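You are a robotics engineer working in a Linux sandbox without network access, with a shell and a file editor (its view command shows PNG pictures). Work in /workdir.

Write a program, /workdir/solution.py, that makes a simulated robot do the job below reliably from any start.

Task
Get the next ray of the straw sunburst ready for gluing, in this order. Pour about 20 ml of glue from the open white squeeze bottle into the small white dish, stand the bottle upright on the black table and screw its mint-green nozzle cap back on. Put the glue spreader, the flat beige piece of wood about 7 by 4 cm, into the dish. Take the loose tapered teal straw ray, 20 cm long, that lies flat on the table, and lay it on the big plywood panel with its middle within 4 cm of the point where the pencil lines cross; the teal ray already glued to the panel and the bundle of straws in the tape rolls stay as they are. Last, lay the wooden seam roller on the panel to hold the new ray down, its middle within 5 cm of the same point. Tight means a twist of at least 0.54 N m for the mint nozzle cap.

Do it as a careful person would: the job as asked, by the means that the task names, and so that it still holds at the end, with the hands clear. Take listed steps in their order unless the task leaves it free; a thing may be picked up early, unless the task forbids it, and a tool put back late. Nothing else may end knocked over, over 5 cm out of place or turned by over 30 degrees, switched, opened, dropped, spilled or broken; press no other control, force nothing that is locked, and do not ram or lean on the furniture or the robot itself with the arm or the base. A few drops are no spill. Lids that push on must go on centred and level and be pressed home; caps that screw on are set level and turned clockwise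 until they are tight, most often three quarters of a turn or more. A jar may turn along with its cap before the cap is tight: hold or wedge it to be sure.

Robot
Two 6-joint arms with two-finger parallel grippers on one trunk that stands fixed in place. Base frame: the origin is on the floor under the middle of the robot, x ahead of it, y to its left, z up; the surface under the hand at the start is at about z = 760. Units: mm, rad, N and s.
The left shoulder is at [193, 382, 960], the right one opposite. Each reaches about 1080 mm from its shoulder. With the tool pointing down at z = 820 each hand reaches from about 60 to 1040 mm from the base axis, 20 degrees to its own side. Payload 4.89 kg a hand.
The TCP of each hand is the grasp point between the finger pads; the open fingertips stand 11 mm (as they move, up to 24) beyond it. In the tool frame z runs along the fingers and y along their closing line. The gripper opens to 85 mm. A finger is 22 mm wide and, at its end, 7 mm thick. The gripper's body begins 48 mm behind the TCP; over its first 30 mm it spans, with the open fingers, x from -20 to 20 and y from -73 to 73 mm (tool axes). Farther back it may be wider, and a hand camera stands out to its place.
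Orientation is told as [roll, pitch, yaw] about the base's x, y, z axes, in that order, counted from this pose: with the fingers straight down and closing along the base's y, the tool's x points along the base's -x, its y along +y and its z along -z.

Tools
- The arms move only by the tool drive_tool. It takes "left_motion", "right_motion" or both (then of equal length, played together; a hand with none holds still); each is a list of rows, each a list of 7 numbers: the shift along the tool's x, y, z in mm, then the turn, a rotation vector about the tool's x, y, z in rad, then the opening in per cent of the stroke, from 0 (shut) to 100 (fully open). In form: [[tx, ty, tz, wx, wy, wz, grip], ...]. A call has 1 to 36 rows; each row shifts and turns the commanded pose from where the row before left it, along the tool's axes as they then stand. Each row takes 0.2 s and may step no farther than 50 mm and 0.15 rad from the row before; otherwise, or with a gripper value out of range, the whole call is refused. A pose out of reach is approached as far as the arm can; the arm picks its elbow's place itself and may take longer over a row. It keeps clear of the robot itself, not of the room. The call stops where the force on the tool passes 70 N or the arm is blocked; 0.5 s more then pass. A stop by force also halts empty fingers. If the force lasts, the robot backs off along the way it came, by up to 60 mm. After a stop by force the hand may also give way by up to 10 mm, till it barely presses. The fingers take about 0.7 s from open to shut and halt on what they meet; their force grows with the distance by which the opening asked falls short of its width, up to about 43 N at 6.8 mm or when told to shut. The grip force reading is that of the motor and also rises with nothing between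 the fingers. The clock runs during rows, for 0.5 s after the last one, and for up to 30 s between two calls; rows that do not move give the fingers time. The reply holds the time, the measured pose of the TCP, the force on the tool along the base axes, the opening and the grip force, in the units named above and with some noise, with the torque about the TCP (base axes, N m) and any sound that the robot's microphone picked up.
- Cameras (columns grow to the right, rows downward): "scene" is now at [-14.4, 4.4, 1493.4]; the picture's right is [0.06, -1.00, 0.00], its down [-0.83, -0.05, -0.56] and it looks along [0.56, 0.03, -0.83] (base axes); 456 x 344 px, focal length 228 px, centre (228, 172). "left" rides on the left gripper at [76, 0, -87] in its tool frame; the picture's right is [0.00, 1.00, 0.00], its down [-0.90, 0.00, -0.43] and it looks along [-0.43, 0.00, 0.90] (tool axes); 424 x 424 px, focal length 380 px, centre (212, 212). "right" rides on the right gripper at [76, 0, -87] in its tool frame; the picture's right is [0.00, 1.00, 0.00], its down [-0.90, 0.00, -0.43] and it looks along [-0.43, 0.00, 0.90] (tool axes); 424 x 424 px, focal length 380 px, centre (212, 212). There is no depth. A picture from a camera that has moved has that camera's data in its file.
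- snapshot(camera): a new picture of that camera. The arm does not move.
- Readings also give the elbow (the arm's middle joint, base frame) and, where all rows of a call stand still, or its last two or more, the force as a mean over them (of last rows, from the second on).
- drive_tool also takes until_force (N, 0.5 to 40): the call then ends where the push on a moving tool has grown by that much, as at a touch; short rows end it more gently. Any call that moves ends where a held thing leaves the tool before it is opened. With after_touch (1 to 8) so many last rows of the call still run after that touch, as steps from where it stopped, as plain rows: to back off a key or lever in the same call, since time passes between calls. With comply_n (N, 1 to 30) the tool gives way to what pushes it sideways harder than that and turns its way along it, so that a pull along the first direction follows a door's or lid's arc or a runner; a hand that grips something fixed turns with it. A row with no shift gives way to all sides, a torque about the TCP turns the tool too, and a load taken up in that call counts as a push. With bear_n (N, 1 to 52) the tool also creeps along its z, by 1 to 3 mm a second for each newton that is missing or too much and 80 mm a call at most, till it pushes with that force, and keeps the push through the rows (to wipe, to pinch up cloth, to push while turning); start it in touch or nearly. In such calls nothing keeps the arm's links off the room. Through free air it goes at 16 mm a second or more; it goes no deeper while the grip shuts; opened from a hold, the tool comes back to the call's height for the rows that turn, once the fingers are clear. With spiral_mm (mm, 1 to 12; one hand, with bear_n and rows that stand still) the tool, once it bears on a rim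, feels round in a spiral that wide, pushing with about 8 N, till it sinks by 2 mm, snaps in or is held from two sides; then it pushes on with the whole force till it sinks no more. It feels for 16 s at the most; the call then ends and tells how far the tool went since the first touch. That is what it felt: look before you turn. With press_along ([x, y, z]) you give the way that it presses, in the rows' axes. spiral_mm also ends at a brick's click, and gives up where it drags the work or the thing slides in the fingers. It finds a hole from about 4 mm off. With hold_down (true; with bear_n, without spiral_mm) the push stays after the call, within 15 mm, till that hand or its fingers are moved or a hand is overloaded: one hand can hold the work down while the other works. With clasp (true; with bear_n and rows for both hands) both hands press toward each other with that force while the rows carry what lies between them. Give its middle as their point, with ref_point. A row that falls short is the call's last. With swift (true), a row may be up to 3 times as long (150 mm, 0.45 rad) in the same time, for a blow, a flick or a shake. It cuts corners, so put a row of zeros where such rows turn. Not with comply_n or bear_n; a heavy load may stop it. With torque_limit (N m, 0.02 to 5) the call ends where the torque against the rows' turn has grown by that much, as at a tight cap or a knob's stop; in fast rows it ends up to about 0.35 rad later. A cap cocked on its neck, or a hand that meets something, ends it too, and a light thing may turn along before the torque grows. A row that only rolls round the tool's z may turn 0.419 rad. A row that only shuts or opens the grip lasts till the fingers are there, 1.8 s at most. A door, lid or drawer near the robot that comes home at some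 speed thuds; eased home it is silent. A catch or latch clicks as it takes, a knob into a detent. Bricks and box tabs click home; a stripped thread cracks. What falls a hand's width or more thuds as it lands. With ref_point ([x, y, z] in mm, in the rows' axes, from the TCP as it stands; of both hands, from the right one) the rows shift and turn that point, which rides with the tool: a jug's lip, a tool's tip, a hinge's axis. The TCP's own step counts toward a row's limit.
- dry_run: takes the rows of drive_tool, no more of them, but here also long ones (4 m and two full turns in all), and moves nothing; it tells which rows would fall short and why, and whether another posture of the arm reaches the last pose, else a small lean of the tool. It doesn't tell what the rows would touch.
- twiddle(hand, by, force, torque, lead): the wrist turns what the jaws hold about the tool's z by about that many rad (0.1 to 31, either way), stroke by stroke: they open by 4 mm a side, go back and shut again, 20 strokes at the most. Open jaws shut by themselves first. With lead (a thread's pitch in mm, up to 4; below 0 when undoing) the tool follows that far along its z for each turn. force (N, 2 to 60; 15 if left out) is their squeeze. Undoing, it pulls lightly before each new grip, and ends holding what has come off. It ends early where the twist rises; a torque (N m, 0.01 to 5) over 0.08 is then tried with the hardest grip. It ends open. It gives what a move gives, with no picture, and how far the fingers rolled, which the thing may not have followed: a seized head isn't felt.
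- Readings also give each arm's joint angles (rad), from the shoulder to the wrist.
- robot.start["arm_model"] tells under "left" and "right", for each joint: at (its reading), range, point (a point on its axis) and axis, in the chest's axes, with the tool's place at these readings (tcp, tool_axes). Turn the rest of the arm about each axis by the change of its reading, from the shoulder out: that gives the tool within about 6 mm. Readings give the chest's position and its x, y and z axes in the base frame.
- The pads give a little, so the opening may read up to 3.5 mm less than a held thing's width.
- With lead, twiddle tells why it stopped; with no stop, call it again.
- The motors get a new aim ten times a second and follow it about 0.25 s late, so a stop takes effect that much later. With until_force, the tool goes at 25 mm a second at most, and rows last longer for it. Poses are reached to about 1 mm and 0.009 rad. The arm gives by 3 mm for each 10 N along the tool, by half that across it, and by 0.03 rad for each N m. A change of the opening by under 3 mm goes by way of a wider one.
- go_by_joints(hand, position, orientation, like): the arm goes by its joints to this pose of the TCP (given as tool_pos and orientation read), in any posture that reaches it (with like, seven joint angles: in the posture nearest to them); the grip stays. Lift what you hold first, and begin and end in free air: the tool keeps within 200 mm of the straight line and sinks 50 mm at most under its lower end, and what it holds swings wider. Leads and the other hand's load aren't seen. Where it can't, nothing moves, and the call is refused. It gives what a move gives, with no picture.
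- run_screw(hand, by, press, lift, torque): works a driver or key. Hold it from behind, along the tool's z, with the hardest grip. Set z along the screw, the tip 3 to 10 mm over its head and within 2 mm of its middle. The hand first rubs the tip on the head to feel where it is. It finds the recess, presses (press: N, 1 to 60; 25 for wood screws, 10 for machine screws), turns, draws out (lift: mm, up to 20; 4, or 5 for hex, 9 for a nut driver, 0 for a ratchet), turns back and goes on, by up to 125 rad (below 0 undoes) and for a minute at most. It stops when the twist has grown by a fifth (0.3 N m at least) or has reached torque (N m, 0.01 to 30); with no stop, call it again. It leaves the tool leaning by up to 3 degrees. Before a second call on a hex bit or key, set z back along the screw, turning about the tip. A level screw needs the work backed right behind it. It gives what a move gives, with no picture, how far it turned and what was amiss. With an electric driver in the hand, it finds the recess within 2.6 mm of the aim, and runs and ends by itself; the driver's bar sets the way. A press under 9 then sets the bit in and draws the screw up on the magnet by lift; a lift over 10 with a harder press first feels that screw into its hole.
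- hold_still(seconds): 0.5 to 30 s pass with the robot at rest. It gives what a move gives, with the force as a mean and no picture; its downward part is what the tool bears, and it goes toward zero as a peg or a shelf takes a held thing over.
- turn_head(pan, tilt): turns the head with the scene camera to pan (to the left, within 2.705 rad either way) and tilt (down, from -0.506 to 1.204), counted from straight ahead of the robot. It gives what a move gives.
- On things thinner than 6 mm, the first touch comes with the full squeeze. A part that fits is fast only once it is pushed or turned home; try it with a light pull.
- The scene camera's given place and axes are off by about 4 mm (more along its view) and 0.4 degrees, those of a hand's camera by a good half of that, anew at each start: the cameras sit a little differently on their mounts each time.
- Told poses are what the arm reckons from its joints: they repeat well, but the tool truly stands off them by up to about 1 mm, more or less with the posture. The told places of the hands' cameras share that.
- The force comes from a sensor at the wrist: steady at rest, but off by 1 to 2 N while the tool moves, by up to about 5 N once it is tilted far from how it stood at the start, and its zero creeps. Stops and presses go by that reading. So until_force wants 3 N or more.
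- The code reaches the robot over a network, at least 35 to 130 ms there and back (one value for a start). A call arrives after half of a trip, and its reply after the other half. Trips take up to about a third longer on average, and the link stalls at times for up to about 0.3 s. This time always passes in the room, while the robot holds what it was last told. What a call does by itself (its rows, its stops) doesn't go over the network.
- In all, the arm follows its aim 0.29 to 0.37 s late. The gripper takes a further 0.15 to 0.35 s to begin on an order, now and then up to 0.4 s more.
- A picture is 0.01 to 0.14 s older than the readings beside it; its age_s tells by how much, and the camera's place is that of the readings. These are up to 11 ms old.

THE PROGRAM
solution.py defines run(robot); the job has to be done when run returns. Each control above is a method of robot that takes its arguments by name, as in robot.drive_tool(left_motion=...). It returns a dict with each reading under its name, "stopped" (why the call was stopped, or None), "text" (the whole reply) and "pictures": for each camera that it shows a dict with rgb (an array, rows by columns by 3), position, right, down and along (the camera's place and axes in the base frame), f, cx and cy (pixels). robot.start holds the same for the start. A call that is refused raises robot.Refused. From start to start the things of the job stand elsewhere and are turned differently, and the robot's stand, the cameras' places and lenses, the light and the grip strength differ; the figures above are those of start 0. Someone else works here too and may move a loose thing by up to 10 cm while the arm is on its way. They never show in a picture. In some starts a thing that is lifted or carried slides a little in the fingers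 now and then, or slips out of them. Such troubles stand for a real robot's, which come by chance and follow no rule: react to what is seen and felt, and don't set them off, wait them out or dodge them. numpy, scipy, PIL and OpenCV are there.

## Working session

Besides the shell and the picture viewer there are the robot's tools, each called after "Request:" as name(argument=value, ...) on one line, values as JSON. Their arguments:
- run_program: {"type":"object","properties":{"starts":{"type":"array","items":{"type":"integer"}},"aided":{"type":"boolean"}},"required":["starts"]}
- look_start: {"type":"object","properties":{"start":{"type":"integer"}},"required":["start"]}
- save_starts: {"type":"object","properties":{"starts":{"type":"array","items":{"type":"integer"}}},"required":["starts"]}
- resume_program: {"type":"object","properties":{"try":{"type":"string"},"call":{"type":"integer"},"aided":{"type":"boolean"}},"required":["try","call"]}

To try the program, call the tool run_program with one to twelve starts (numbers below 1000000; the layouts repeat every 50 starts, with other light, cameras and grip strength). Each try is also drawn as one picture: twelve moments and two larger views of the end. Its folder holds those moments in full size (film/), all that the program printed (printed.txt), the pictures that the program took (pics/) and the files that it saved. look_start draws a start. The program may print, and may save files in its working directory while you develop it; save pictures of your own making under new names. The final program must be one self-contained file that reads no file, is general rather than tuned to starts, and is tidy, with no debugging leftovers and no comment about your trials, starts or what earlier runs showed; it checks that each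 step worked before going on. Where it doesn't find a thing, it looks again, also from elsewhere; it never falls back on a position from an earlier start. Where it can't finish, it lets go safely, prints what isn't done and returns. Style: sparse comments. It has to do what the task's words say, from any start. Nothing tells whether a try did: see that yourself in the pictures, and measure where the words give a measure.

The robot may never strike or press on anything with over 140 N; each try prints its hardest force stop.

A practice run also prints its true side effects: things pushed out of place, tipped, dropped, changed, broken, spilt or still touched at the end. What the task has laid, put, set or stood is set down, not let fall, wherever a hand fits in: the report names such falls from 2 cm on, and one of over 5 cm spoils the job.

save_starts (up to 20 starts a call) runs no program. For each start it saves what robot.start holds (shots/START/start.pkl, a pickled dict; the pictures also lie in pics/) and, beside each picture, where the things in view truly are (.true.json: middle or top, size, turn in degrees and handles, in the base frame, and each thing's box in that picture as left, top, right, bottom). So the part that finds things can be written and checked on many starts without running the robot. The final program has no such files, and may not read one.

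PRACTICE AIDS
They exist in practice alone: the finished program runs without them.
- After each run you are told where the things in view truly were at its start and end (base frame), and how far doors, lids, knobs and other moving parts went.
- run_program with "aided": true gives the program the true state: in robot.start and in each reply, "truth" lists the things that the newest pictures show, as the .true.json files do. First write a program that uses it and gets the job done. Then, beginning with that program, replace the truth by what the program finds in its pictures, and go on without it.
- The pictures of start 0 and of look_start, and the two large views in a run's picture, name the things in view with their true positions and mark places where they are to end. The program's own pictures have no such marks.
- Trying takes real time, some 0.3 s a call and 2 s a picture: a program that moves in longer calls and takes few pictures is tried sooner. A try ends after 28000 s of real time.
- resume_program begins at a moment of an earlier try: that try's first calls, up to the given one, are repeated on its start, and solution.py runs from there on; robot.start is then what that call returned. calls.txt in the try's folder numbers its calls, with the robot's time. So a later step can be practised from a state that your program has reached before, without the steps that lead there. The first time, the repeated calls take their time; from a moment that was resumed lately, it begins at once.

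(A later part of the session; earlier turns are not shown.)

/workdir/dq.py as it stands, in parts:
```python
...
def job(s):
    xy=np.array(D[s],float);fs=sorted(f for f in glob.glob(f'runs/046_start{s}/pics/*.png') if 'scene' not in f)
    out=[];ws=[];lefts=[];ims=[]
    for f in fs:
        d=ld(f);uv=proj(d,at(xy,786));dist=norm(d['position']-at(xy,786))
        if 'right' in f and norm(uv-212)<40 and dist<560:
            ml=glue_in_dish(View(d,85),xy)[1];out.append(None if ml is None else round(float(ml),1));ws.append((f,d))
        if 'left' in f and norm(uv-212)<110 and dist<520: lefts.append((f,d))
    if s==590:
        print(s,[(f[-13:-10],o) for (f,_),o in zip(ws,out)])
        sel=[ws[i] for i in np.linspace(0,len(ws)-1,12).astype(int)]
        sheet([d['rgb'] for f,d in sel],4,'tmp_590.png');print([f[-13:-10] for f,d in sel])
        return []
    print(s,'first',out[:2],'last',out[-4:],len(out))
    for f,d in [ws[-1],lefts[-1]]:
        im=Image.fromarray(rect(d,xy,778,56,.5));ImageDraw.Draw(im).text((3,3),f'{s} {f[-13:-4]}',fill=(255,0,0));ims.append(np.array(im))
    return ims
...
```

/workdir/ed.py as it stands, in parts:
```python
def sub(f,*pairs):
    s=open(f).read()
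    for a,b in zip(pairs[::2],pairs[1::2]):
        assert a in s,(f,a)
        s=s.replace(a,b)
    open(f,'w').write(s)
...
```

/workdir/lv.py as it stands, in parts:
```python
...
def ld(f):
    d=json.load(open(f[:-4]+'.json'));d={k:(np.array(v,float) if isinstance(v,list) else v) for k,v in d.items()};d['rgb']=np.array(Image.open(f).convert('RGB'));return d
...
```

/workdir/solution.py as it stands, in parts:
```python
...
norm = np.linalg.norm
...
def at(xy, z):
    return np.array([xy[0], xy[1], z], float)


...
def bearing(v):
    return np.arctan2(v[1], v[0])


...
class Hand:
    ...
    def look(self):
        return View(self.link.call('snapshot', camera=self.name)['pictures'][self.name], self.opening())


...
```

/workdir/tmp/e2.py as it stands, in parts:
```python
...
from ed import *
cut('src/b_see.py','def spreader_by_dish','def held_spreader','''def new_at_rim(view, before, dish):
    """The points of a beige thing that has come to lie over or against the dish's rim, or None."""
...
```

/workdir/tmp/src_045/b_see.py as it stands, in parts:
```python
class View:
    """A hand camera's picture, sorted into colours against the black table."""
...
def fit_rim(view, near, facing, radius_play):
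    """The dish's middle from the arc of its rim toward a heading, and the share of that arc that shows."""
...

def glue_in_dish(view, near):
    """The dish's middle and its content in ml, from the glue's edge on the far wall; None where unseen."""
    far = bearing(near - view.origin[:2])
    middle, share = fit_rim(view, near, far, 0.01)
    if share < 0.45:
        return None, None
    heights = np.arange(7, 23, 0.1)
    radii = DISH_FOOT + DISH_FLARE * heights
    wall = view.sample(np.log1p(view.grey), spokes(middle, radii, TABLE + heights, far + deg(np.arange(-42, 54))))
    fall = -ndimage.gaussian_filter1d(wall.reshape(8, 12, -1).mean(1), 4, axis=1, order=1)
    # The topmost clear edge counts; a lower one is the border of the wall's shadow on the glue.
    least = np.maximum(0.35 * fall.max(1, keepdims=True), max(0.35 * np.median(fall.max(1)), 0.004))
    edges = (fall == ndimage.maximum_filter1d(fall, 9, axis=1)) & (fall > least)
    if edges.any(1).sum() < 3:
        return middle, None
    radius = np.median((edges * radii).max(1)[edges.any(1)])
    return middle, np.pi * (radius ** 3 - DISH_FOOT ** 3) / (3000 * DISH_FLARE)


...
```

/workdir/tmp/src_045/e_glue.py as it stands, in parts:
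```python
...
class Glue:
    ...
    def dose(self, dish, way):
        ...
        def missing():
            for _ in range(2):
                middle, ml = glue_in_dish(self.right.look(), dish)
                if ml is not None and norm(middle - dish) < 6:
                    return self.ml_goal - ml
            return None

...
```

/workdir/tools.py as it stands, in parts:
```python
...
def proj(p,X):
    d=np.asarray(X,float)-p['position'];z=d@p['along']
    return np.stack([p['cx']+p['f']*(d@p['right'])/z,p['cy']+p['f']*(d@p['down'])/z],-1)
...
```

View /workdir/tmp_590.png

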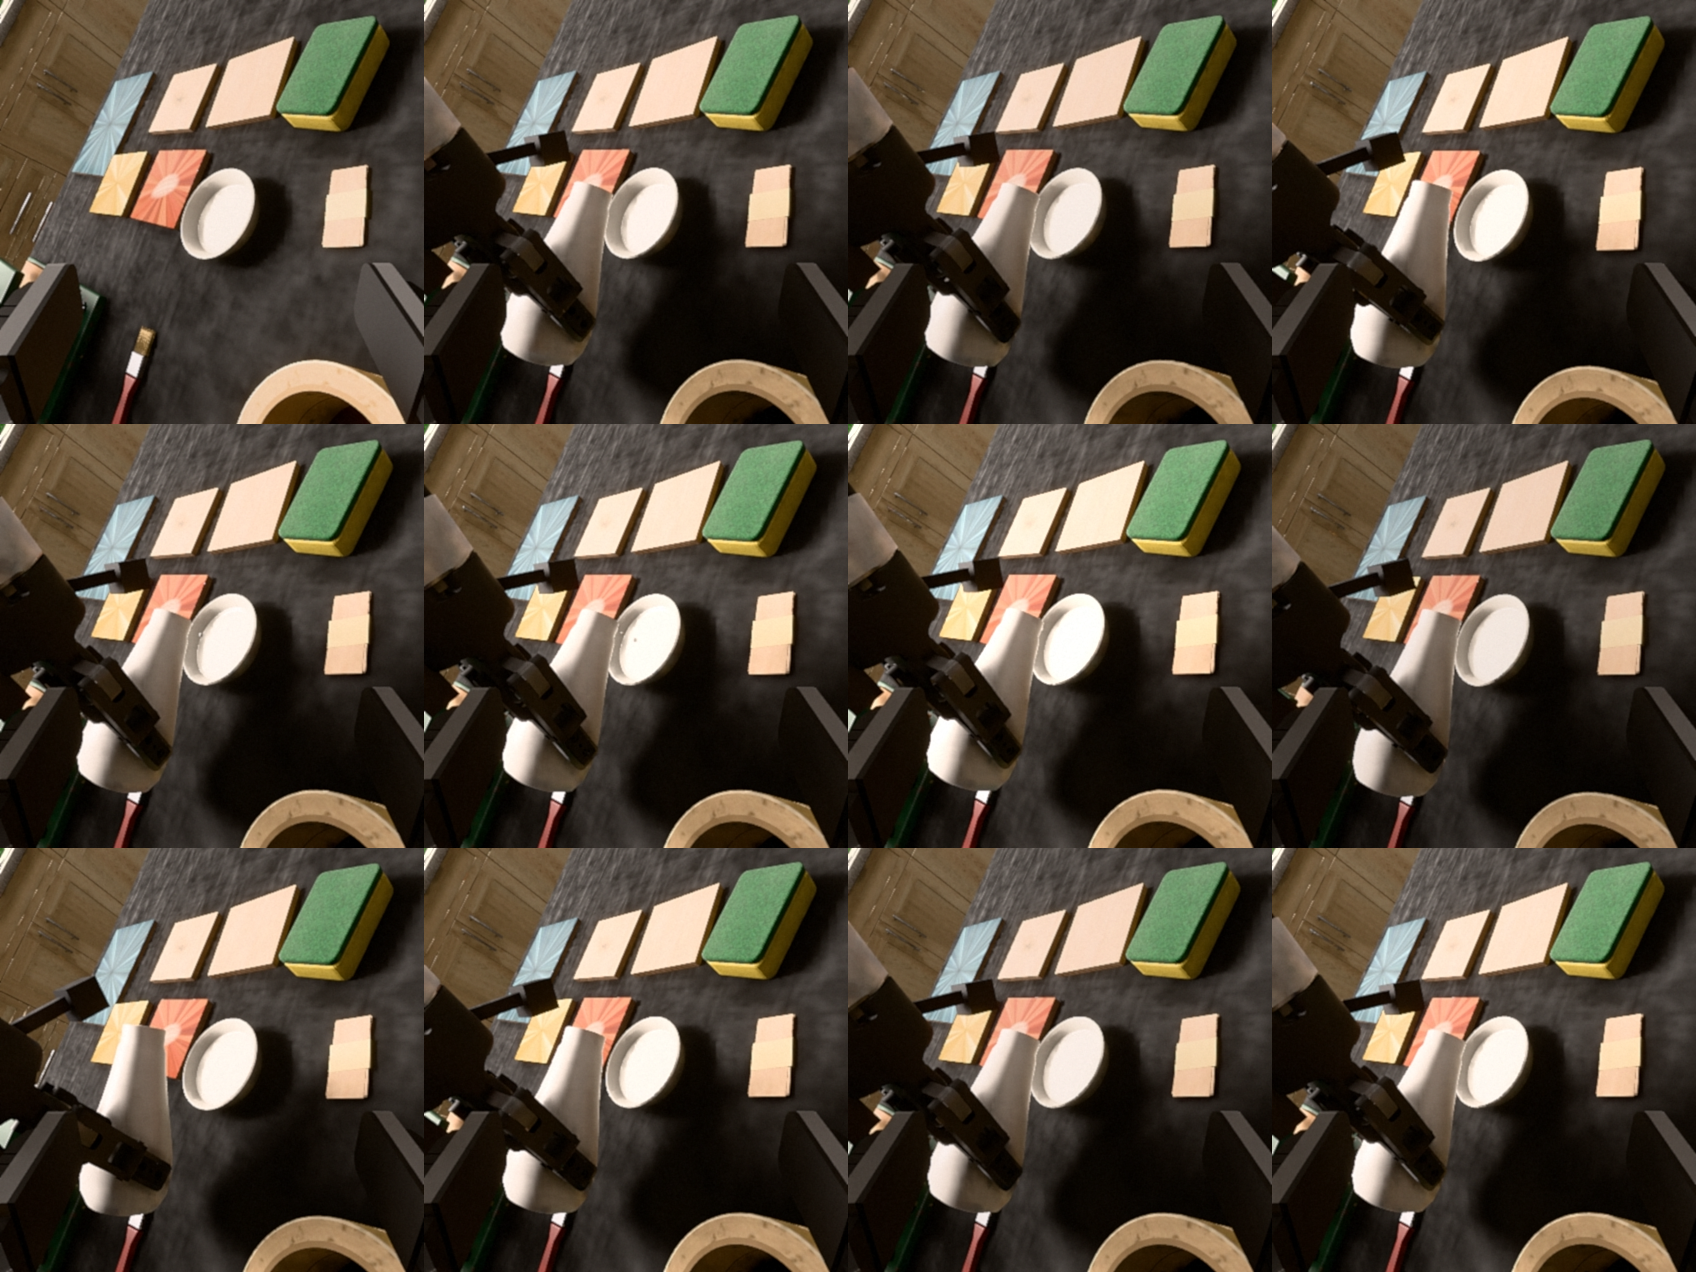

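View /workdir/tmp.png

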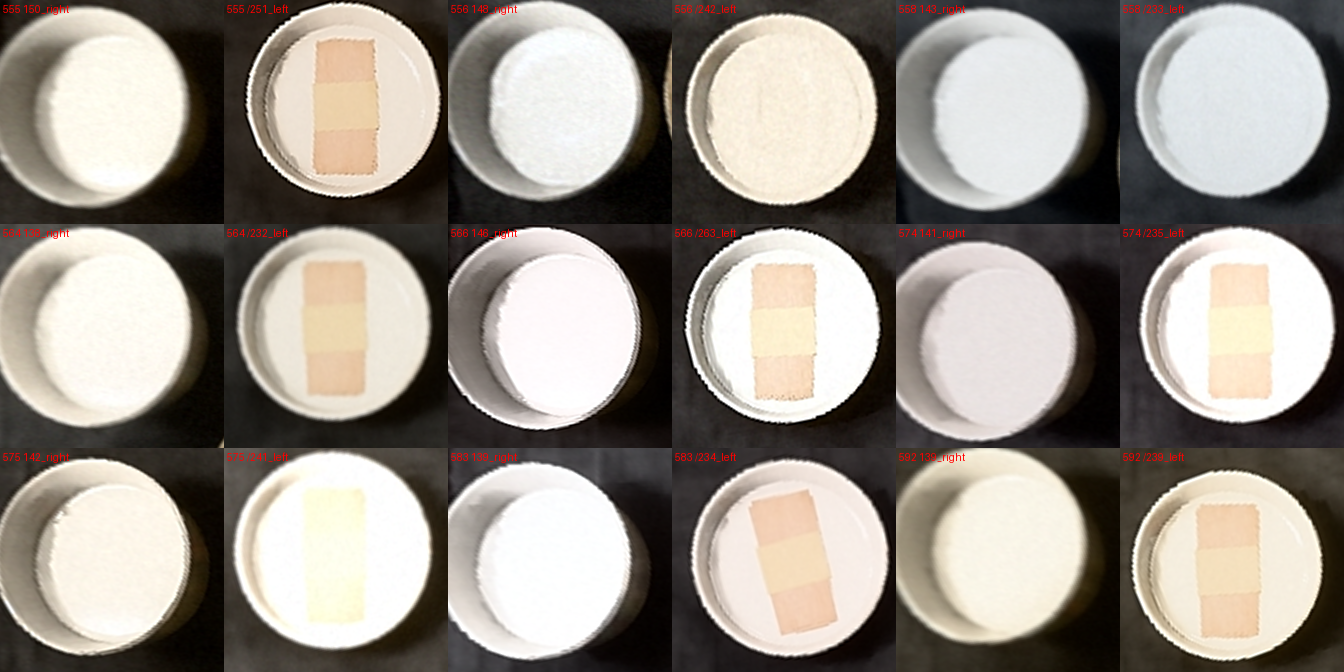

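```bash
cd /workdir; python3 - <<'E'
from ed import *
sub('src/b_see.py','''def glue_in_dish(view, near):
    """The dish's middle and its content in ml, from the glue's edge on the far wall; None where unseen."""
    far = bearing(near - view.origin[:2])
    middle, share = fit_rim(view, near, far, 0.01)
    if share < 0.45:
        return None, None
''','''def glue_in_dish(view, near, measured=False):
    """The dish's middle and its content in ml, from the glue's edge on the far wall; None where unseen."""
    far = bearing(near - view.origin[:2])
    middle, share = fit_rim(view, near, far, 0.01)
    if measured and share < 0.8 and norm(middle - near) < 4:
        # With part of the rim hidden, a middle measured earlier from the same pose is the better one.
        middle, share = near, 2 * share
    if share < 0.45:
        return None, None
''')
sub('src/e_glue.py',"glue_in_dish(self.right.look(), dish)","glue_in_dish(self.right.look(), dish, measured=True)")
E
cp solution.py tmp/solution_045.py; ./mk.sh; cat > dq3.py <<'E'
from lv import *
import multiprocessing as mp
cv2.setNumThreads(1)
D={590:(843,575),555:(716,618),556:(667,639),558:(688,643),564:(741,583),566:(787,564),574:(851,558),575:(770,600),583:(798,619),592:(706,652),501:(720,650),504:(678,570),513:(797,645),517:(764,646),522:(780,537),531:(640,533),534:(720,550),538:(720,650),541:(738,672),547:(670,650)}
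def job(s):
    xy=np.array(D[s],float);fs=sorted(f for f in glob.glob(f'runs/04[56]_start{s}/pics/*right.png'))
    rows=[];dish=None;pos=None
    for f in fs:
        d=ld(f);uv=proj(d,at(xy,786));dist=norm(d['position']-at(xy,786))
        if norm(uv-212)<40 and dist<560:
            v=View(d,85)
            if dish is None or int(f[-13:-10])-prev>20: dish=glue_in_dish(v,xy)[0]
            prev=int(f[-13:-10])
            m,sh=fit_rim(v,dish,bearing(dish-v.origin[:2]),.01)
            a,b=glue_in_dish(v,dish)[1],glue_in_dish(v,dish,True)[1]
            rows.append((prev,sh,norm(m-dish),np.nan if a is None else a,np.nan if b is None else b))
    r=np.array(rows)
    if s==590: return '\n'.join(' | '.join('%d %.2f %.1f %.1f %.1f'%tuple(x) for x in r[i:i+6]) for i in range(0,len(r),6))
    ch=r[:,3]!=r[:,4]
    return '%d share %.2f..%.2f dev max %.2f changed %d maxdiff %.1f last %s %s'%(s,r[:,1].min(),r[:,1].max(),r[:,2].max(),ch.sum(),np.nanmax(abs(r[:,3]-r[:,4])),r[-3:,3].round(1),r[-3:,4].round(1))
if __name__=='__main__':
    with mp.Pool(2) as p: print('\n'.join(p.map(job,D,1)))
E
time timeout 120 python3 dq3.py
```

```text
44 0.67 0.5 35.0 35.6 | 50 0.55 0.6 35.4 36.8 | 52 0.60 0.3 35.6 36.2 | 54 0.55 0.6 35.4 36.6 | 56 0.55 0.8 35.2 37.2 | 58 0.58 0.7 35.4 36.6
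61 0.57 0.9 35.8 37.4 | 63 0.58 0.4 36.0 36.4 | 65 0.64 1.3 36.2 36.6 | 67 0.64 1.3 36.2 36.6 | 69 0.57 0.7 36.0 37.2 | 71 0.54 0.6 35.4 36.6
74 0.49 0.5 35.8 36.6 | 76 0.57 1.1 36.4 36.6 | 78 0.54 0.5 36.0 36.8 | 80 0.57 1.7 37.0 36.4 | 82 0.58 1.5 36.6 36.6 | 84 0.60 0.5 35.8 36.8
86 0.61 1.7 29.3 28.9 | 89 0.48 2.8 34.0 30.1 | 91 0.46 2.6 33.8 29.7 | 93 0.48 3.2 36.4 31.0 | 95 0.40 2.7 nan 33.8 | 97 0.42 3.2 nan 38.7
98 0.40 3.3 nan 39.3 | 103 0.55 0.6 39.9 41.2 | 105 0.54 1.9 42.2 41.2 | 107 0.52 3.1 50.2 46.3 | 109 0.39 2.9 nan 42.4 | 110 0.40 3.1 nan 41.6
115 0.54 0.6 41.4 42.4 | 117 0.49 2.9 46.5 43.5 | 119 0.37 3.0 nan 43.7 | 120 0.43 2.5 nan 44.1 | 125 0.60 1.2 41.4 43.9 | 127 0.43 2.2 nan 43.7
128 0.48 2.8 46.7 43.7 | 130 0.42 2.8 nan 43.3 | 131 0.40 2.7 nan 44.1 | 136 0.60 1.2 40.7 43.5 | 138 0.39 2.7 nan 43.5 | 139 0.40 2.8 nan 43.5
144 0.57 1.2 41.4 43.7 | 146 0.46 2.6 45.4 42.8 | 148 0.43 3.0 nan 42.8 | 149 0.40 2.8 nan 43.5 | 151 0.40 2.6 nan 43.1 | 152 0.42 3.3 nan 43.1
181 0.73 0.4 41.4 41.6 | 187 0.55 0.6 41.6 40.5 | 189 0.58 0.7 41.6 39.9 | 191 0.66 0.7 41.6 39.7 | 193 0.58 0.5 41.6 40.3 | 195 0.57 0.6 41.6 40.1
197 0.55 0.1 41.4 41.6 | 199 0.57 1.1 42.2 39.9 | 201 0.51 0.5 41.6 40.3 | 203 0.58 0.7 41.8 40.3 | 205 0.64 1.8 42.6 40.3 | 208 0.61 1.7 42.6 40.7
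210 0.66 1.9 42.8 40.3 | 212 0.55 1.6 42.6 40.7 | 214 0.49 0.6 41.8 40.5 | 216 0.60 1.9 42.8 40.3 | 218 0.49 0.5 41.6 40.3 | 220 0.57 2.0 43.1 40.5
222 0.54 2.0 42.6 40.1 | 224 0.60 2.1 43.1 40.3 | 226 0.55 2.9 49.8 44.8 | 228 0.58 2.2 48.2 45.2 | 230 0.61 2.2 49.5 46.5 | 232 0.61 2.8 51.3 46.9
234 0.57 2.6 51.3 47.4 | 236 0.57 2.7 51.5 47.8 | 239 0.49 3.6 54.9 48.2 | 241 0.58 0.5 49.3 48.7 | 243 0.43 3.5 nan 48.7 | 245 0.45 3.8 nan 49.5
246 0.52 3.9 57.2 49.8 | 250 0.58 0.6 47.8 46.7 | 252 0.52 3.3 51.3 46.1 | 254 0.61 2.1 49.3 46.5 | 257 0.51 2.7 51.1 47.1 | 258 0.51 2.8 50.7 46.3
260 0.51 3.0 51.5 46.5 | 262 0.43 3.2 nan 47.4 | 263 0.49 3.3 52.2 46.9 | 265 0.40 3.8 nan 51.8 | 266 0.43 3.8 nan 52.0 | 270 0.58 0.5 49.3 48.4
272 0.51 2.7 52.7 48.9 | 274 0.51 2.4 52.0 48.4 | 276 0.39 4.0 nan nan | 277 0.49 2.7 52.9 48.9 | 280 0.39 3.9 nan 53.1 | 281 0.43 3.8 nan 53.6
285 0.55 0.5 50.4 49.3 | 287 0.39 4.0 nan 48.9 | 288 0.52 3.0 54.0 48.7 | 290 0.46 3.3 54.9 49.5 | 291 0.37 3.7 nan 50.4 | 296 0.63 0.5 50.4 49.3
298 0.39 4.1 nan nan | 299 0.49 2.6 53.8 49.8 | 301 0.40 3.8 nan 50.2 | 302 0.39 3.9 nan 50.0 | 306 0.61 0.4 50.4 49.1 | 308 0.49 3.6 55.2 49.1
310 0.46 3.6 56.5 50.2 | 311 0.51 2.7 53.3 48.7 | 339 0.58 0.2 50.7 51.1 | 344 0.69 1.5 50.4 54.3 | 346 0.54 1.5 50.4 54.3 | 349 0.55 1.7 51.3 55.2
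351 0.58 1.5 50.4 54.0 | 353 0.58 1.7 51.3 55.2 | 355 0.58 1.4 51.5 54.3 | 357 0.67 1.5 51.8 54.0 | 359 0.64 1.4 51.8 54.3 | 361 0.58 1.1 51.3 53.6
363 0.54 1.5 50.7 54.5 | 365 0.54 1.5 50.4 54.0 | 367 0.55 1.3 51.5 54.0 | 369 0.54 1.4 51.5 54.0 | 371 0.66 1.4 50.9 54.3 | 373 0.46 1.4 51.8 54.7
375 0.52 1.5 52.4 54.0 | 377 0.52 1.2 51.3 53.6 | 379 0.61 1.7 52.7 53.3 | 381 0.60 2.0 54.0 54.0 | 383 0.48 2.4 54.9 52.7 | 385 0.48 2.4 55.2 53.6
387 0.57 1.6 52.7 54.3 | 389 0.54 2.6 56.8 54.3 | 394 0.57 1.5 50.4 54.3 | 396 0.51 2.1 55.2 54.3 | 400 0.54 1.3 51.5 54.0 | 402 0.58 2.0 53.8 54.5
404 0.58 1.8 53.6 54.3 | 406 0.52 2.8 57.5 54.3 | 410 0.55 1.5 50.4 54.5 | 413 0.49 2.3 55.2 54.3 | 417 0.57 1.5 50.4 54.3 | 419 0.60 1.9 53.8 53.6
421 0.60 1.9 54.0 54.0 | 423 0.61 1.8 53.3 54.0 | 425 0.39 2.8 nan 54.3 | 426 0.40 2.8 nan 54.3 | 430 0.55 1.4 51.3 54.5 | 432 0.60 1.9 53.8 53.6
434 0.52 2.1 54.5 53.8 | 437 0.48 2.9 57.7 54.5 | 464 0.67 0.1 51.8 51.5 | 469 0.60 0.7 50.9 51.1 | 471 0.54 1.0 50.4 50.7 | 473 0.60 0.7 50.9 51.1
475 0.66 0.9 50.7 51.3 | 477 0.51 0.6 51.5 50.7 | 479 0.63 0.8 50.7 51.5 | 481 0.51 0.4 51.8 51.3 | 483 0.60 0.3 51.3 51.1 | 485 0.67 0.3 52.0 51.5
487 0.66 0.6 52.2 50.9 | 489 0.66 0.5 51.8 51.1 | 491 0.66 0.4 51.8 51.3 | 493 0.66 0.4 51.5 51.1 | 496 0.61 0.4 51.8 51.1 | 498 0.51 0.8 50.7 51.5
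500 0.55 0.4 51.8 51.1 | 502 0.55 0.2 51.8 51.3 | 504 0.60 1.4 53.1 51.1 | 506 0.66 0.9 52.7 51.1 | 508 0.46 0.8 52.4 51.1 | 510 0.57 1.2 52.7 50.9
512 0.54 1.4 52.7 50.9 | 514 0.51 1.0 52.4 51.5 | 516 0.48 3.0 56.8 50.9 | 520 0.57 1.1 50.7 51.1 | 522 0.54 1.4 52.7 50.4 | 524 0.46 2.3 55.2 51.1
528 0.58 0.7 50.9 51.1 | 531 0.57 2.0 53.8 50.4 | 533 0.55 2.2 54.7 51.1 | 535 0.43 3.0 nan 51.5 | 536 0.42 3.1 nan 51.5 | 540 0.63 1.1 50.7 51.3
542 0.48 3.1 57.5 51.3 | 546 0.55 0.3 52.0 51.1 | 548 0.54 1.7 53.1 50.7 | 550 0.58 1.9 54.0 51.1 | 552 0.49 3.7 58.2 50.7 | 557 0.54 0.7 50.9 51.3
559 0.57 1.8 53.6 50.7 | 561 0.51 2.6 55.2 50.7
555 share 0.46..0.72 dev max 0.69 changed 39 maxdiff 1.1 last [52.2 56.8 53.8] [52.7 57.2 54.3]
556 share 0.52..0.66 dev max 0.93 changed 34 maxdiff 2.1 last [55.6 58.4 59.8] [55.2 57.  59.1]
558 share 0.49..0.70 dev max 1.23 changed 43 maxdiff 2.2 last [53.8 54.5 56.8] [54.9 55.6 57.5]
564 share 0.49..0.66 dev max 0.80 changed 40 maxdiff 1.5 last [55.4 57.2 57.7] [55.4 57.9 58.6]
566 share 0.48..0.63 dev max 2.15 changed 43 maxdiff 2.7 last [55.6 60.  58.9] [55.6 59.8 60. ]
574 share 0.58..0.69 dev max 1.35 changed 43 maxdiff 3.3 last [55.4 58.2 58.6] [58.2 61.  61. ]
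575 share 0.57..0.76 dev max 0.79 changed 42 maxdiff 2.0 last [55.4 58.6 59.3] [57.2 60.5 60.5]
583 share 0.60..0.73 dev max 1.20 changed 42 maxdiff 2.7 last [55.4 57.  58.9] [57.5 59.1 61. ]
592 share 0.51..0.72 dev max 0.95 changed 34 maxdiff 1.8 last [55.4 55.6 55.9] [54.7 54.9 56.1]
501 share 0.46..0.61 dev max 0.60 changed 32 maxdiff 0.8 last [54.3 58.2 59.1] [54.7 58.2 58.4]
504 share 0.48..0.70 dev max 0.60 changed 34 maxdiff 1.0 last [57.  58.9 59.3] [56.8 58.6 58.9]
513 share 0.51..0.63 dev max 0.42 changed 44 maxdiff 1.0 last [54.3 59.1 56.8] [53.6 58.4 56.1]
517 share 0.57..0.75 dev max 1.33 changed 41 maxdiff 3.3 last [53.8 55.9 59.6] [55.9 57.2 60. ]
522 share 0.60..0.85 dev max 0.48 changed 28 maxdiff 0.9 last [56.1 58.9 60.3] [56.8 59.6 60.5]
531 share 0.54..0.72 dev max 0.74 changed 40 maxdiff 1.2 last [55.6 58.4 58.6] [56.5 59.1 59.6]
534 share 0.78..1.00 dev max 0.64 changed 2 maxdiff 0.7 last [56.3 61.2 58.6] [56.3 61.9 58.6]
538 share 0.51..0.75 dev max 0.85 changed 40 maxdiff 1.4 last [55.9 59.3 58.9] [56.3 59.6 59.1]
541 share 0.54..0.78 dev max 1.23 changed 41 maxdiff 2.2 last [55.6 57.2 58.6] [56.8 58.9 60.3]
547 share 0.69..0.84 dev max 0.36 changed 29 maxdiff 0.4 last [57.2 60.5 60.5] [57.2 60.5 60.3]
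real	0m26.646s
user	0m50.631s
sys	0m0.412s
```

```bash
cd /workdir; python3 - <<'E'
from ed import *
sub('src/b_see.py','''    if measured and share < 0.8 and norm(middle - near) < 4:
        # With part of the rim hidden, a middle measured earlier from the same pose is the better one.
        middle, share = near, 2 * share
    if share < 0.45:
        return None, None
''','''    if share < (0.3 if measured else 0.45):
        return None, None
    if measured and 1.5 < norm(middle - near) < 6:
        middle = near  # the tilted bottle may hide part of the rim and pull the fit aside
''')
E
./mk.sh; diff tmp/solution_045.py solution.py; timeout 100 python3 dq3.py | tail -19 | cut -c1-70
```

```text
393c393
< def glue_in_dish(view, near):
---
> def glue_in_dish(view, near, measured=False):
397c397
<     if share < 0.45:
---
>     if share < (0.3 if measured else 0.45):
398a399,400
>     if measured and 1.5 < norm(middle - near) < 6:
>         middle = near  # the tilted bottle may hide part of the rim and pull the fit aside
941c943
<                 middle, ml = glue_in_dish(self.right.look(), dish)
---
>                 middle, ml = glue_in_dish(self.right.look(), dish, measured=True)
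555 share 0.46..0.72 dev max 0.69 changed 0 maxdiff 0.0 last [52.2 56.
556 share 0.52..0.66 dev max 0.93 changed 0 maxdiff 0.0 last [55.6 58.
558 share 0.49..0.70 dev max 1.23 changed 0 maxdiff 0.0 last [53.8 54.
564 share 0.49..0.66 dev max 0.80 changed 0 maxdiff 0.0 last [55.4 57.
566 share 0.48..0.63 dev max 2.15 changed 8 maxdiff 2.1 last [55.6 60.
574 share 0.58..0.69 dev max 1.35 changed 0 maxdiff 0.0 last [55.4 58.
575 share 0.57..0.76 dev max 0.79 changed 0 maxdiff 0.0 last [55.4 58.
583 share 0.60..0.73 dev max 1.20 changed 0 maxdiff 0.0 last [55.4 57.
592 share 0.51..0.72 dev max 0.95 changed 0 maxdiff 0.0 last [55.4 55.
501 share 0.46..0.61 dev max 0.60 changed 0 maxdiff 0.0 last [54.3 58.
504 share 0.48..0.70 dev max 0.60 changed 0 maxdiff 0.0 last [57.  58.
513 share 0.51..0.63 dev max 0.42 changed 0 maxdiff 0.0 last [54.3 59.
517 share 0.57..0.75 dev max 1.33 changed 0 maxdiff 0.0 last [53.8 55.
522 share 0.60..0.85 dev max 0.48 changed 0 maxdiff 0.0 last [56.1 58.
531 share 0.54..0.72 dev max 0.74 changed 0 maxdiff 0.0 last [55.6 58.
534 share 0.78..1.00 dev max 0.64 changed 0 maxdiff 0.0 last [56.3 61.
538 share 0.51..0.75 dev max 0.85 changed 0 maxdiff 0.0 last [55.9 59.
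541 share 0.54..0.78 dev max 1.23 changed 0 maxdiff 0.0 last [55.6 57.
547 share 0.69..0.84 dev max 0.36 changed 0 maxdiff 0.0 last [57.2 60.
```

Request:
run_program(starts=[590,640,627])

```text
start 590: the program ran to its end; ended at 860 s after 506 calls; force stops 0; side effects: none; picture: runs/047_start590/film.png
truly, at the start (base frame, mm): white glue bottle middle [587.0, 447.0, 833.0], turned 86.0 degrees; white glue dish middle [843.0, 575.0, 774.0], turned 94.0 degrees; black work table top [810.0, 150.0, 760.0], turned 90.0 degrees; veneer glue spreader middle [869.0, 457.0, 762.0], turned -169.0 degrees; cut teal ray middle [650.0, -180.0, 760.0], its own corners [[750.0, -184.0, 760.0], [550.0, -171.0, 760.0], [550.0, -180.0, 760.0], [750.0, -185.0, 760.0]], 100% lying open; pencilled plywood panel middle [749.0, 149.0, 765.0], turned 135.0 degrees; wooden seam roller middle [830.0, -41.0, 773.0], turned 135.0 degrees; mint nozzle cap middle [560.0, 370.0, 786.0], turned 90.0 degrees; masking tape roll middle [706.0, 390.0, 814.0], turned -70.0 degrees; straw sliver middle [704.0, 389.0, 787.0], its own corners [[724.0, 356.0, 760.0], [682.0, 418.0, 817.0], [685.0, 420.0, 817.0], [727.0, 358.0, 760.0]], 100% lying open; masking tape roll middle [706.0, 389.0, 778.0], turned 160.0 degrees; veneer slip middle [634.0, -66.0, 760.0], turned 92.0 degrees; red glue brush middle [620.0, 625.0, 764.0], turned 6.0 degrees; straw sliver middle [725.0, 396.0, 761.0], its own corners [[737.0, 374.0, 760.0], [719.0, 420.0, 760.0], [714.0, 418.0, 760.0], [731.0, 372.0, 760.0]], 100% lying open; white straightedge middle [722.0, 280.0, 773.0], turned 90.0 degrees
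truly, at the end (base frame, mm): white glue bottle middle [550.0, 217.0, 833.0], turned 5.0 degrees; white glue dish middle [843.0, 575.0, 774.0], turned 94.0 degrees; black work table top [810.0, 150.0, 760.0], turned 90.0 degrees; cut teal ray middle [752.0, 147.0, 769.0], its own corners [[815.0, 225.0, 769.0], [685.0, 72.0, 769.0], [692.0, 67.0, 769.0], [816.0, 224.0, 769.0]], 100% lying open; pencilled plywood panel middle [749.0, 149.0, 765.0], turned 135.0 degrees; wooden seam roller middle [757.0, 139.0, 783.0], turned -40.0 degrees; mint nozzle cap middle [550.0, 217.0, 919.0], turned -18.0 degrees; seam roller wheel middle [795.0, 193.0, 784.0], turned to -2.6 degrees (shut 0.0, open 360.0); white straightedge middle [722.0, 280.0, 773.0], turned 90.0 degrees; masking tape roll middle [706.0, 390.0, 814.0], turned -70.0 degrees; masking tape roll middle [706.0, 389.0, 778.0], turned 160.0 degrees; masking tape roll middle [900.0, -160.0, 886.0], turned 70.0 degrees; long teal straw middle [927.0, -150.0, 884.0], its own corners [[873.0, -142.0, 760.0], [994.0, -167.0, 1001.0], [994.0, -159.0, 1001.0], [873.0, -134.0, 761.0]], 82% lying open; masking tape roll middle [901.0, -158.0, 850.0], turned -30.0 degrees; long teal straw middle [934.0, -163.0, 892.0], its own corners [[864.0, -151.0, 760.0], [1022.0, -187.0, 1011.0], [1024.0, -179.0, 1011.0], [866.0, -143.0, 760.0]], 93% lying open; masking tape roll middle [899.0, -162.0, 814.0], turned -130.0 degrees
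truly, parts that move: press platen slides from 0 (shut) to 58 (open) mm: 0 at the start, 0 to 0 on the way, 0 at the end; press hand wheel turns from 0 (shut) to 2088 (open) degrees: 0 at the start, 0 to 0 on the way, 0 at the end; seam roller wheel turns from 0 (shut) to 360 (open) degrees: -1.4 at the start, -2.6 to -1.4 on the way, -2.6 at the end
Trouble: too little glue came out.
Trouble: too little glue came out.
Trouble: the bottle slid in the fingers.
All done.

start 640: the program ran to its end; ended at 496 s after 258 calls; force stops 0; side effects: none; picture: runs/047_start640/film.png
truly, at the start (base frame, mm): white glue bottle middle [587.0, 447.0, 833.0], turned 86.0 degrees; white glue dish middle [843.0, 575.0, 774.0], turned 94.0 degrees; black work table top [810.0, 150.0, 760.0], turned 90.0 degrees; veneer glue spreader middle [869.0, 457.0, 762.0], turned -169.0 degrees; cut teal ray middle [650.0, -180.0, 760.0], its own corners [[750.0, -184.0, 760.0], [550.0, -171.0, 760.0], [550.0, -180.0, 760.0], [750.0, -185.0, 760.0]], 100% lying open; pencilled plywood panel middle [749.0, 149.0, 765.0], turned 135.0 degrees; wooden seam roller middle [830.0, -41.0, 773.0], turned 135.0 degrees; mint nozzle cap middle [560.0, 370.0, 786.0], turned 90.0 degrees; veneer slip middle [634.0, -66.0, 760.0], turned 92.0 degrees; masking tape roll middle [706.0, 390.0, 814.0], turned -70.0 degrees; straw sliver middle [704.0, 389.0, 787.0], its own corners [[724.0, 356.0, 760.0], [682.0, 418.0, 817.0], [685.0, 420.0, 817.0], [727.0, 358.0, 760.0]], 100% lying open; red glue brush middle [620.0, 625.0, 764.0], turned 6.0 degrees; masking tape roll middle [706.0, 389.0, 778.0], turned 160.0 degrees; straw sliver middle [725.0, 396.0, 761.0],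 its own corners [[737.0, 374.0, 760.0], [719.0, 420.0, 760.0], [714.0, 418.0, 760.0], [731.0, 372.0, 760.0]], 100% lying open
truly, at the end (base frame, mm): white glue bottle middle [553.0, 208.0, 833.0], turned 75.0 degrees; white glue dish middle [843.0, 575.0, 774.0], turned 94.0 degrees; black work table top [810.0, 150.0, 760.0], turned 90.0 degrees; cut teal ray middle [750.0, 145.0, 769.0], its own corners [[813.0, 223.0, 769.0], [684.0, 70.0, 769.0], [691.0, 65.0, 769.0], [814.0, 223.0, 769.0]], 100% lying open; pencilled plywood panel middle [749.0, 149.0, 765.0], turned 135.0 degrees; wooden seam roller middle [756.0, 135.0, 783.0], turned -39.0 degrees; mint nozzle cap middle [553.0, 208.0, 919.0], turned -6.0 degrees; seam roller wheel middle [793.0, 191.0, 784.0], turned to -2.2 degrees (shut 0.0, open 360.0); white straightedge middle [722.0, 280.0, 773.0], turned 90.0 degrees; masking tape roll middle [706.0, 390.0, 814.0], turned -70.0 degrees; masking tape roll middle [706.0, 389.0, 778.0], turned 160.0 degrees; masking tape roll middle [900.0, -160.0, 886.0], turned 70.0 degrees; long teal straw middle [927.0, -150.0, 884.0], its own corners [[873.0, -142.0, 760.0], [994.0, -167.0, 1001.0], [994.0, -159.0, 1001.0], [873.0, -134.0, 761.0]], 82% lying open; masking tape roll middle [901.0, -158.0, 850.0], turned -30.0 degrees; long teal straw middle [934.0, -163.0, 892.0], its own corners [[864.0, -151.0, 760.0], [1022.0, -187.0, 1011.0], [1024.0, -179.0, 1011.0], [866.0, -143.0, 760.0]], 93% lying open; masking tape roll middle [899.0, -162.0, 814.0], turned -130.0 degrees
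truly, parts that move: press platen slides from 0 (shut) to 58 (open) mm: 0 at the start, 0 to 0 on the way, 0 at the end; press hand wheel turns from 0 (shut) to 2088 (open) degrees: 0 at the start, 0 to 0 on the way, 0 at the end; seam roller wheel turns from 0 (shut) to 360 (open) degrees: -1.4 at the start, -2.2 to -1.4 on the way, -2.2 at the end
All done.

start 627: the program ran to its end; ended at 455 s after 250 calls; force stops 0; side effects: none; picture: runs/047_start627/film.png
truly, at the start (base frame, mm): white glue bottle middle [430.0, 622.0, 833.0], turned 79.0 degrees; white glue dish middle [670.0, 650.0, 774.0], turned 90.0 degrees; black work table top [710.0, 250.0, 760.0], turned 90.0 degrees; veneer glue spreader middle [787.0, 633.0, 762.0], turned -41.0 degrees; cut teal ray middle [550.0, -80.0, 760.0], its own corners [[650.0, -84.0, 760.0], [450.0, -71.0, 760.0], [450.0, -80.0, 760.0], [650.0, -85.0, 760.0]], 100% lying open; pencilled plywood panel middle [649.0, 249.0, 765.0], turned 135.0 degrees; wooden seam roller middle [730.0, 59.0, 773.0], turned 135.0 degrees; masking tape roll middle [800.0, -60.0, 886.0], turned 70.0 degrees; veneer slip middle [534.0, 34.0, 760.0], turned 92.0 degrees; seam roller wheel middle [688.0, 8.0, 775.0], turned to -1.4 degrees (shut 0.0, open 360.0); long teal straw middle [827.0, -50.0, 884.0], its own corners [[773.0, -42.0, 760.0], [894.0, -67.0, 1001.0], [894.0, -59.0, 1001.0], [773.0, -34.0, 761.0]], 82% lying open; long teal straw middle [825.0, -82.0, 889.0], its own corners [[764.0, -70.0, 761.0], [899.0, -109.0, 1008.0], [902.0, -101.0, 1008.0], [767.0, -62.0, 760.0]], 91% lying open; long teal straw middle [834.0, -63.0, 892.0], its own corners [[764.0, -51.0, 760.0], [922.0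, -87.0, 1011.0], [924.0, -79.0, 1011.0], [766.0, -43.0, 760.0]], 93% lying open; long teal straw middle [828.0, -83.0, 892.0], its own corners [[764.0, -71.0, 761.0], [905.0, -111.0, 1013.0], [908.0, -103.0, 1012.0], [767.0, -63.0, 760.0]], 88% lying open; masking tape roll middle [801.0, -58.0, 850.0], turned -30.0 degrees; long teal straw middle [841.0, -75.0, 896.0], its own corners [[763.0, -60.0, 760.0], [947.0, -107.0, 1009.0], [950.0, -99.0, 1009.0], [765.0, -52.0, 760.0]], 100% lying open
truly, at the end (base frame, mm): white glue bottle middle [451.0, 312.0, 833.0], turned 0.0 degrees; white glue dish middle [670.0, 650.0, 774.0], turned 90.0 degrees; black work table top [710.0, 250.0, 760.0], turned 90.0 degrees; veneer glue spreader middle [670.0, 650.0, 776.0], turned 180.0 degrees; cut teal ray middle [656.0, 241.0, 769.0], its own corners [[718.0, 319.0, 769.0], [590.0, 166.0, 769.0], [597.0, 160.0, 769.0], [719.0, 318.0, 769.0]], 100% lying open; pencilled plywood panel middle [649.0, 249.0, 765.0], turned 135.0 degrees; wooden seam roller middle [656.0, 249.0, 783.0], turned 143.0 degrees; mint nozzle cap middle [451.0, 312.0, 919.0], turned 24.0 degrees; seam roller wheel middle [620.0, 192.0, 784.0], turned to -2.0 degrees (shut 0.0, open 360.0); white straightedge middle [622.0, 380.0, 773.0], turned 90.0 degrees; masking tape roll middle [606.0, 490.0, 814.0], turned -70.0 degrees; masking tape roll middle [606.0, 489.0, 778.0], turned 160.0 degrees; masking tape roll middle [800.0, -60.0, 886.0], turned 70.0 degrees; long teal straw middle [827.0, -50.0, 884.0], its own corners [[773.0, -42.0, 760.0], [894.0, -67.0, 1001.0], [894.0, -59.0, 1001.0], [773.0, -34.0, 761.0]], 82% lying open; masking tape roll middle [801.0, -58.0, 850.0], turned -30.0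 degrees; long teal straw middle [834.0, -63.0, 892.0], its own corners [[764.0, -51.0, 760.0], [922.0, -87.0, 1011.0], [924.0, -79.0, 1011.0], [766.0, -43.0, 760.0]], 93% lying open
truly, parts that move: seam roller wheel turns from 0 (shut) to 360 (open) degrees: -1.4 at the start, -2.9 to -1.4 on the way, -2 at the end; press hand wheel turns from 0 (shut) to 2088 (open) degrees: 0 at the start, 0 to 0 on the way, 0 at the end; press platen slides from 0 (shut) to 58 (open) mm: 0 at the start, 0 to 0 on the way, 0 at the end
All done.
```

```bash
cd /workdir; cmp solution.py runs/047_start640/solution.py && echo same; sed -i 's/^D=.*/D={590:(843,575),640:(843,575),627:(670,650)}/; s/046_start/047_start/; s/if s==590:/if False:/' dq.py; timeout 25 python3 dq.py
```

```text
same
640 first [36.6, 36.8] last [54.9, 54.9, 60.5, 55.4] 42
627 first [37.6, 37.8] last [55.9, 56.3, 60.0, 59.6] 41
590 first [36.0, 35.4] last [52.2, 53.1, 52.9, 52.2] 113
```

View /workdir/tmp.png

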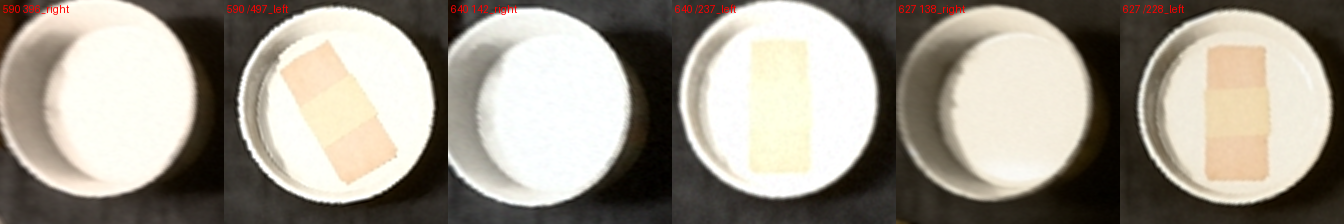

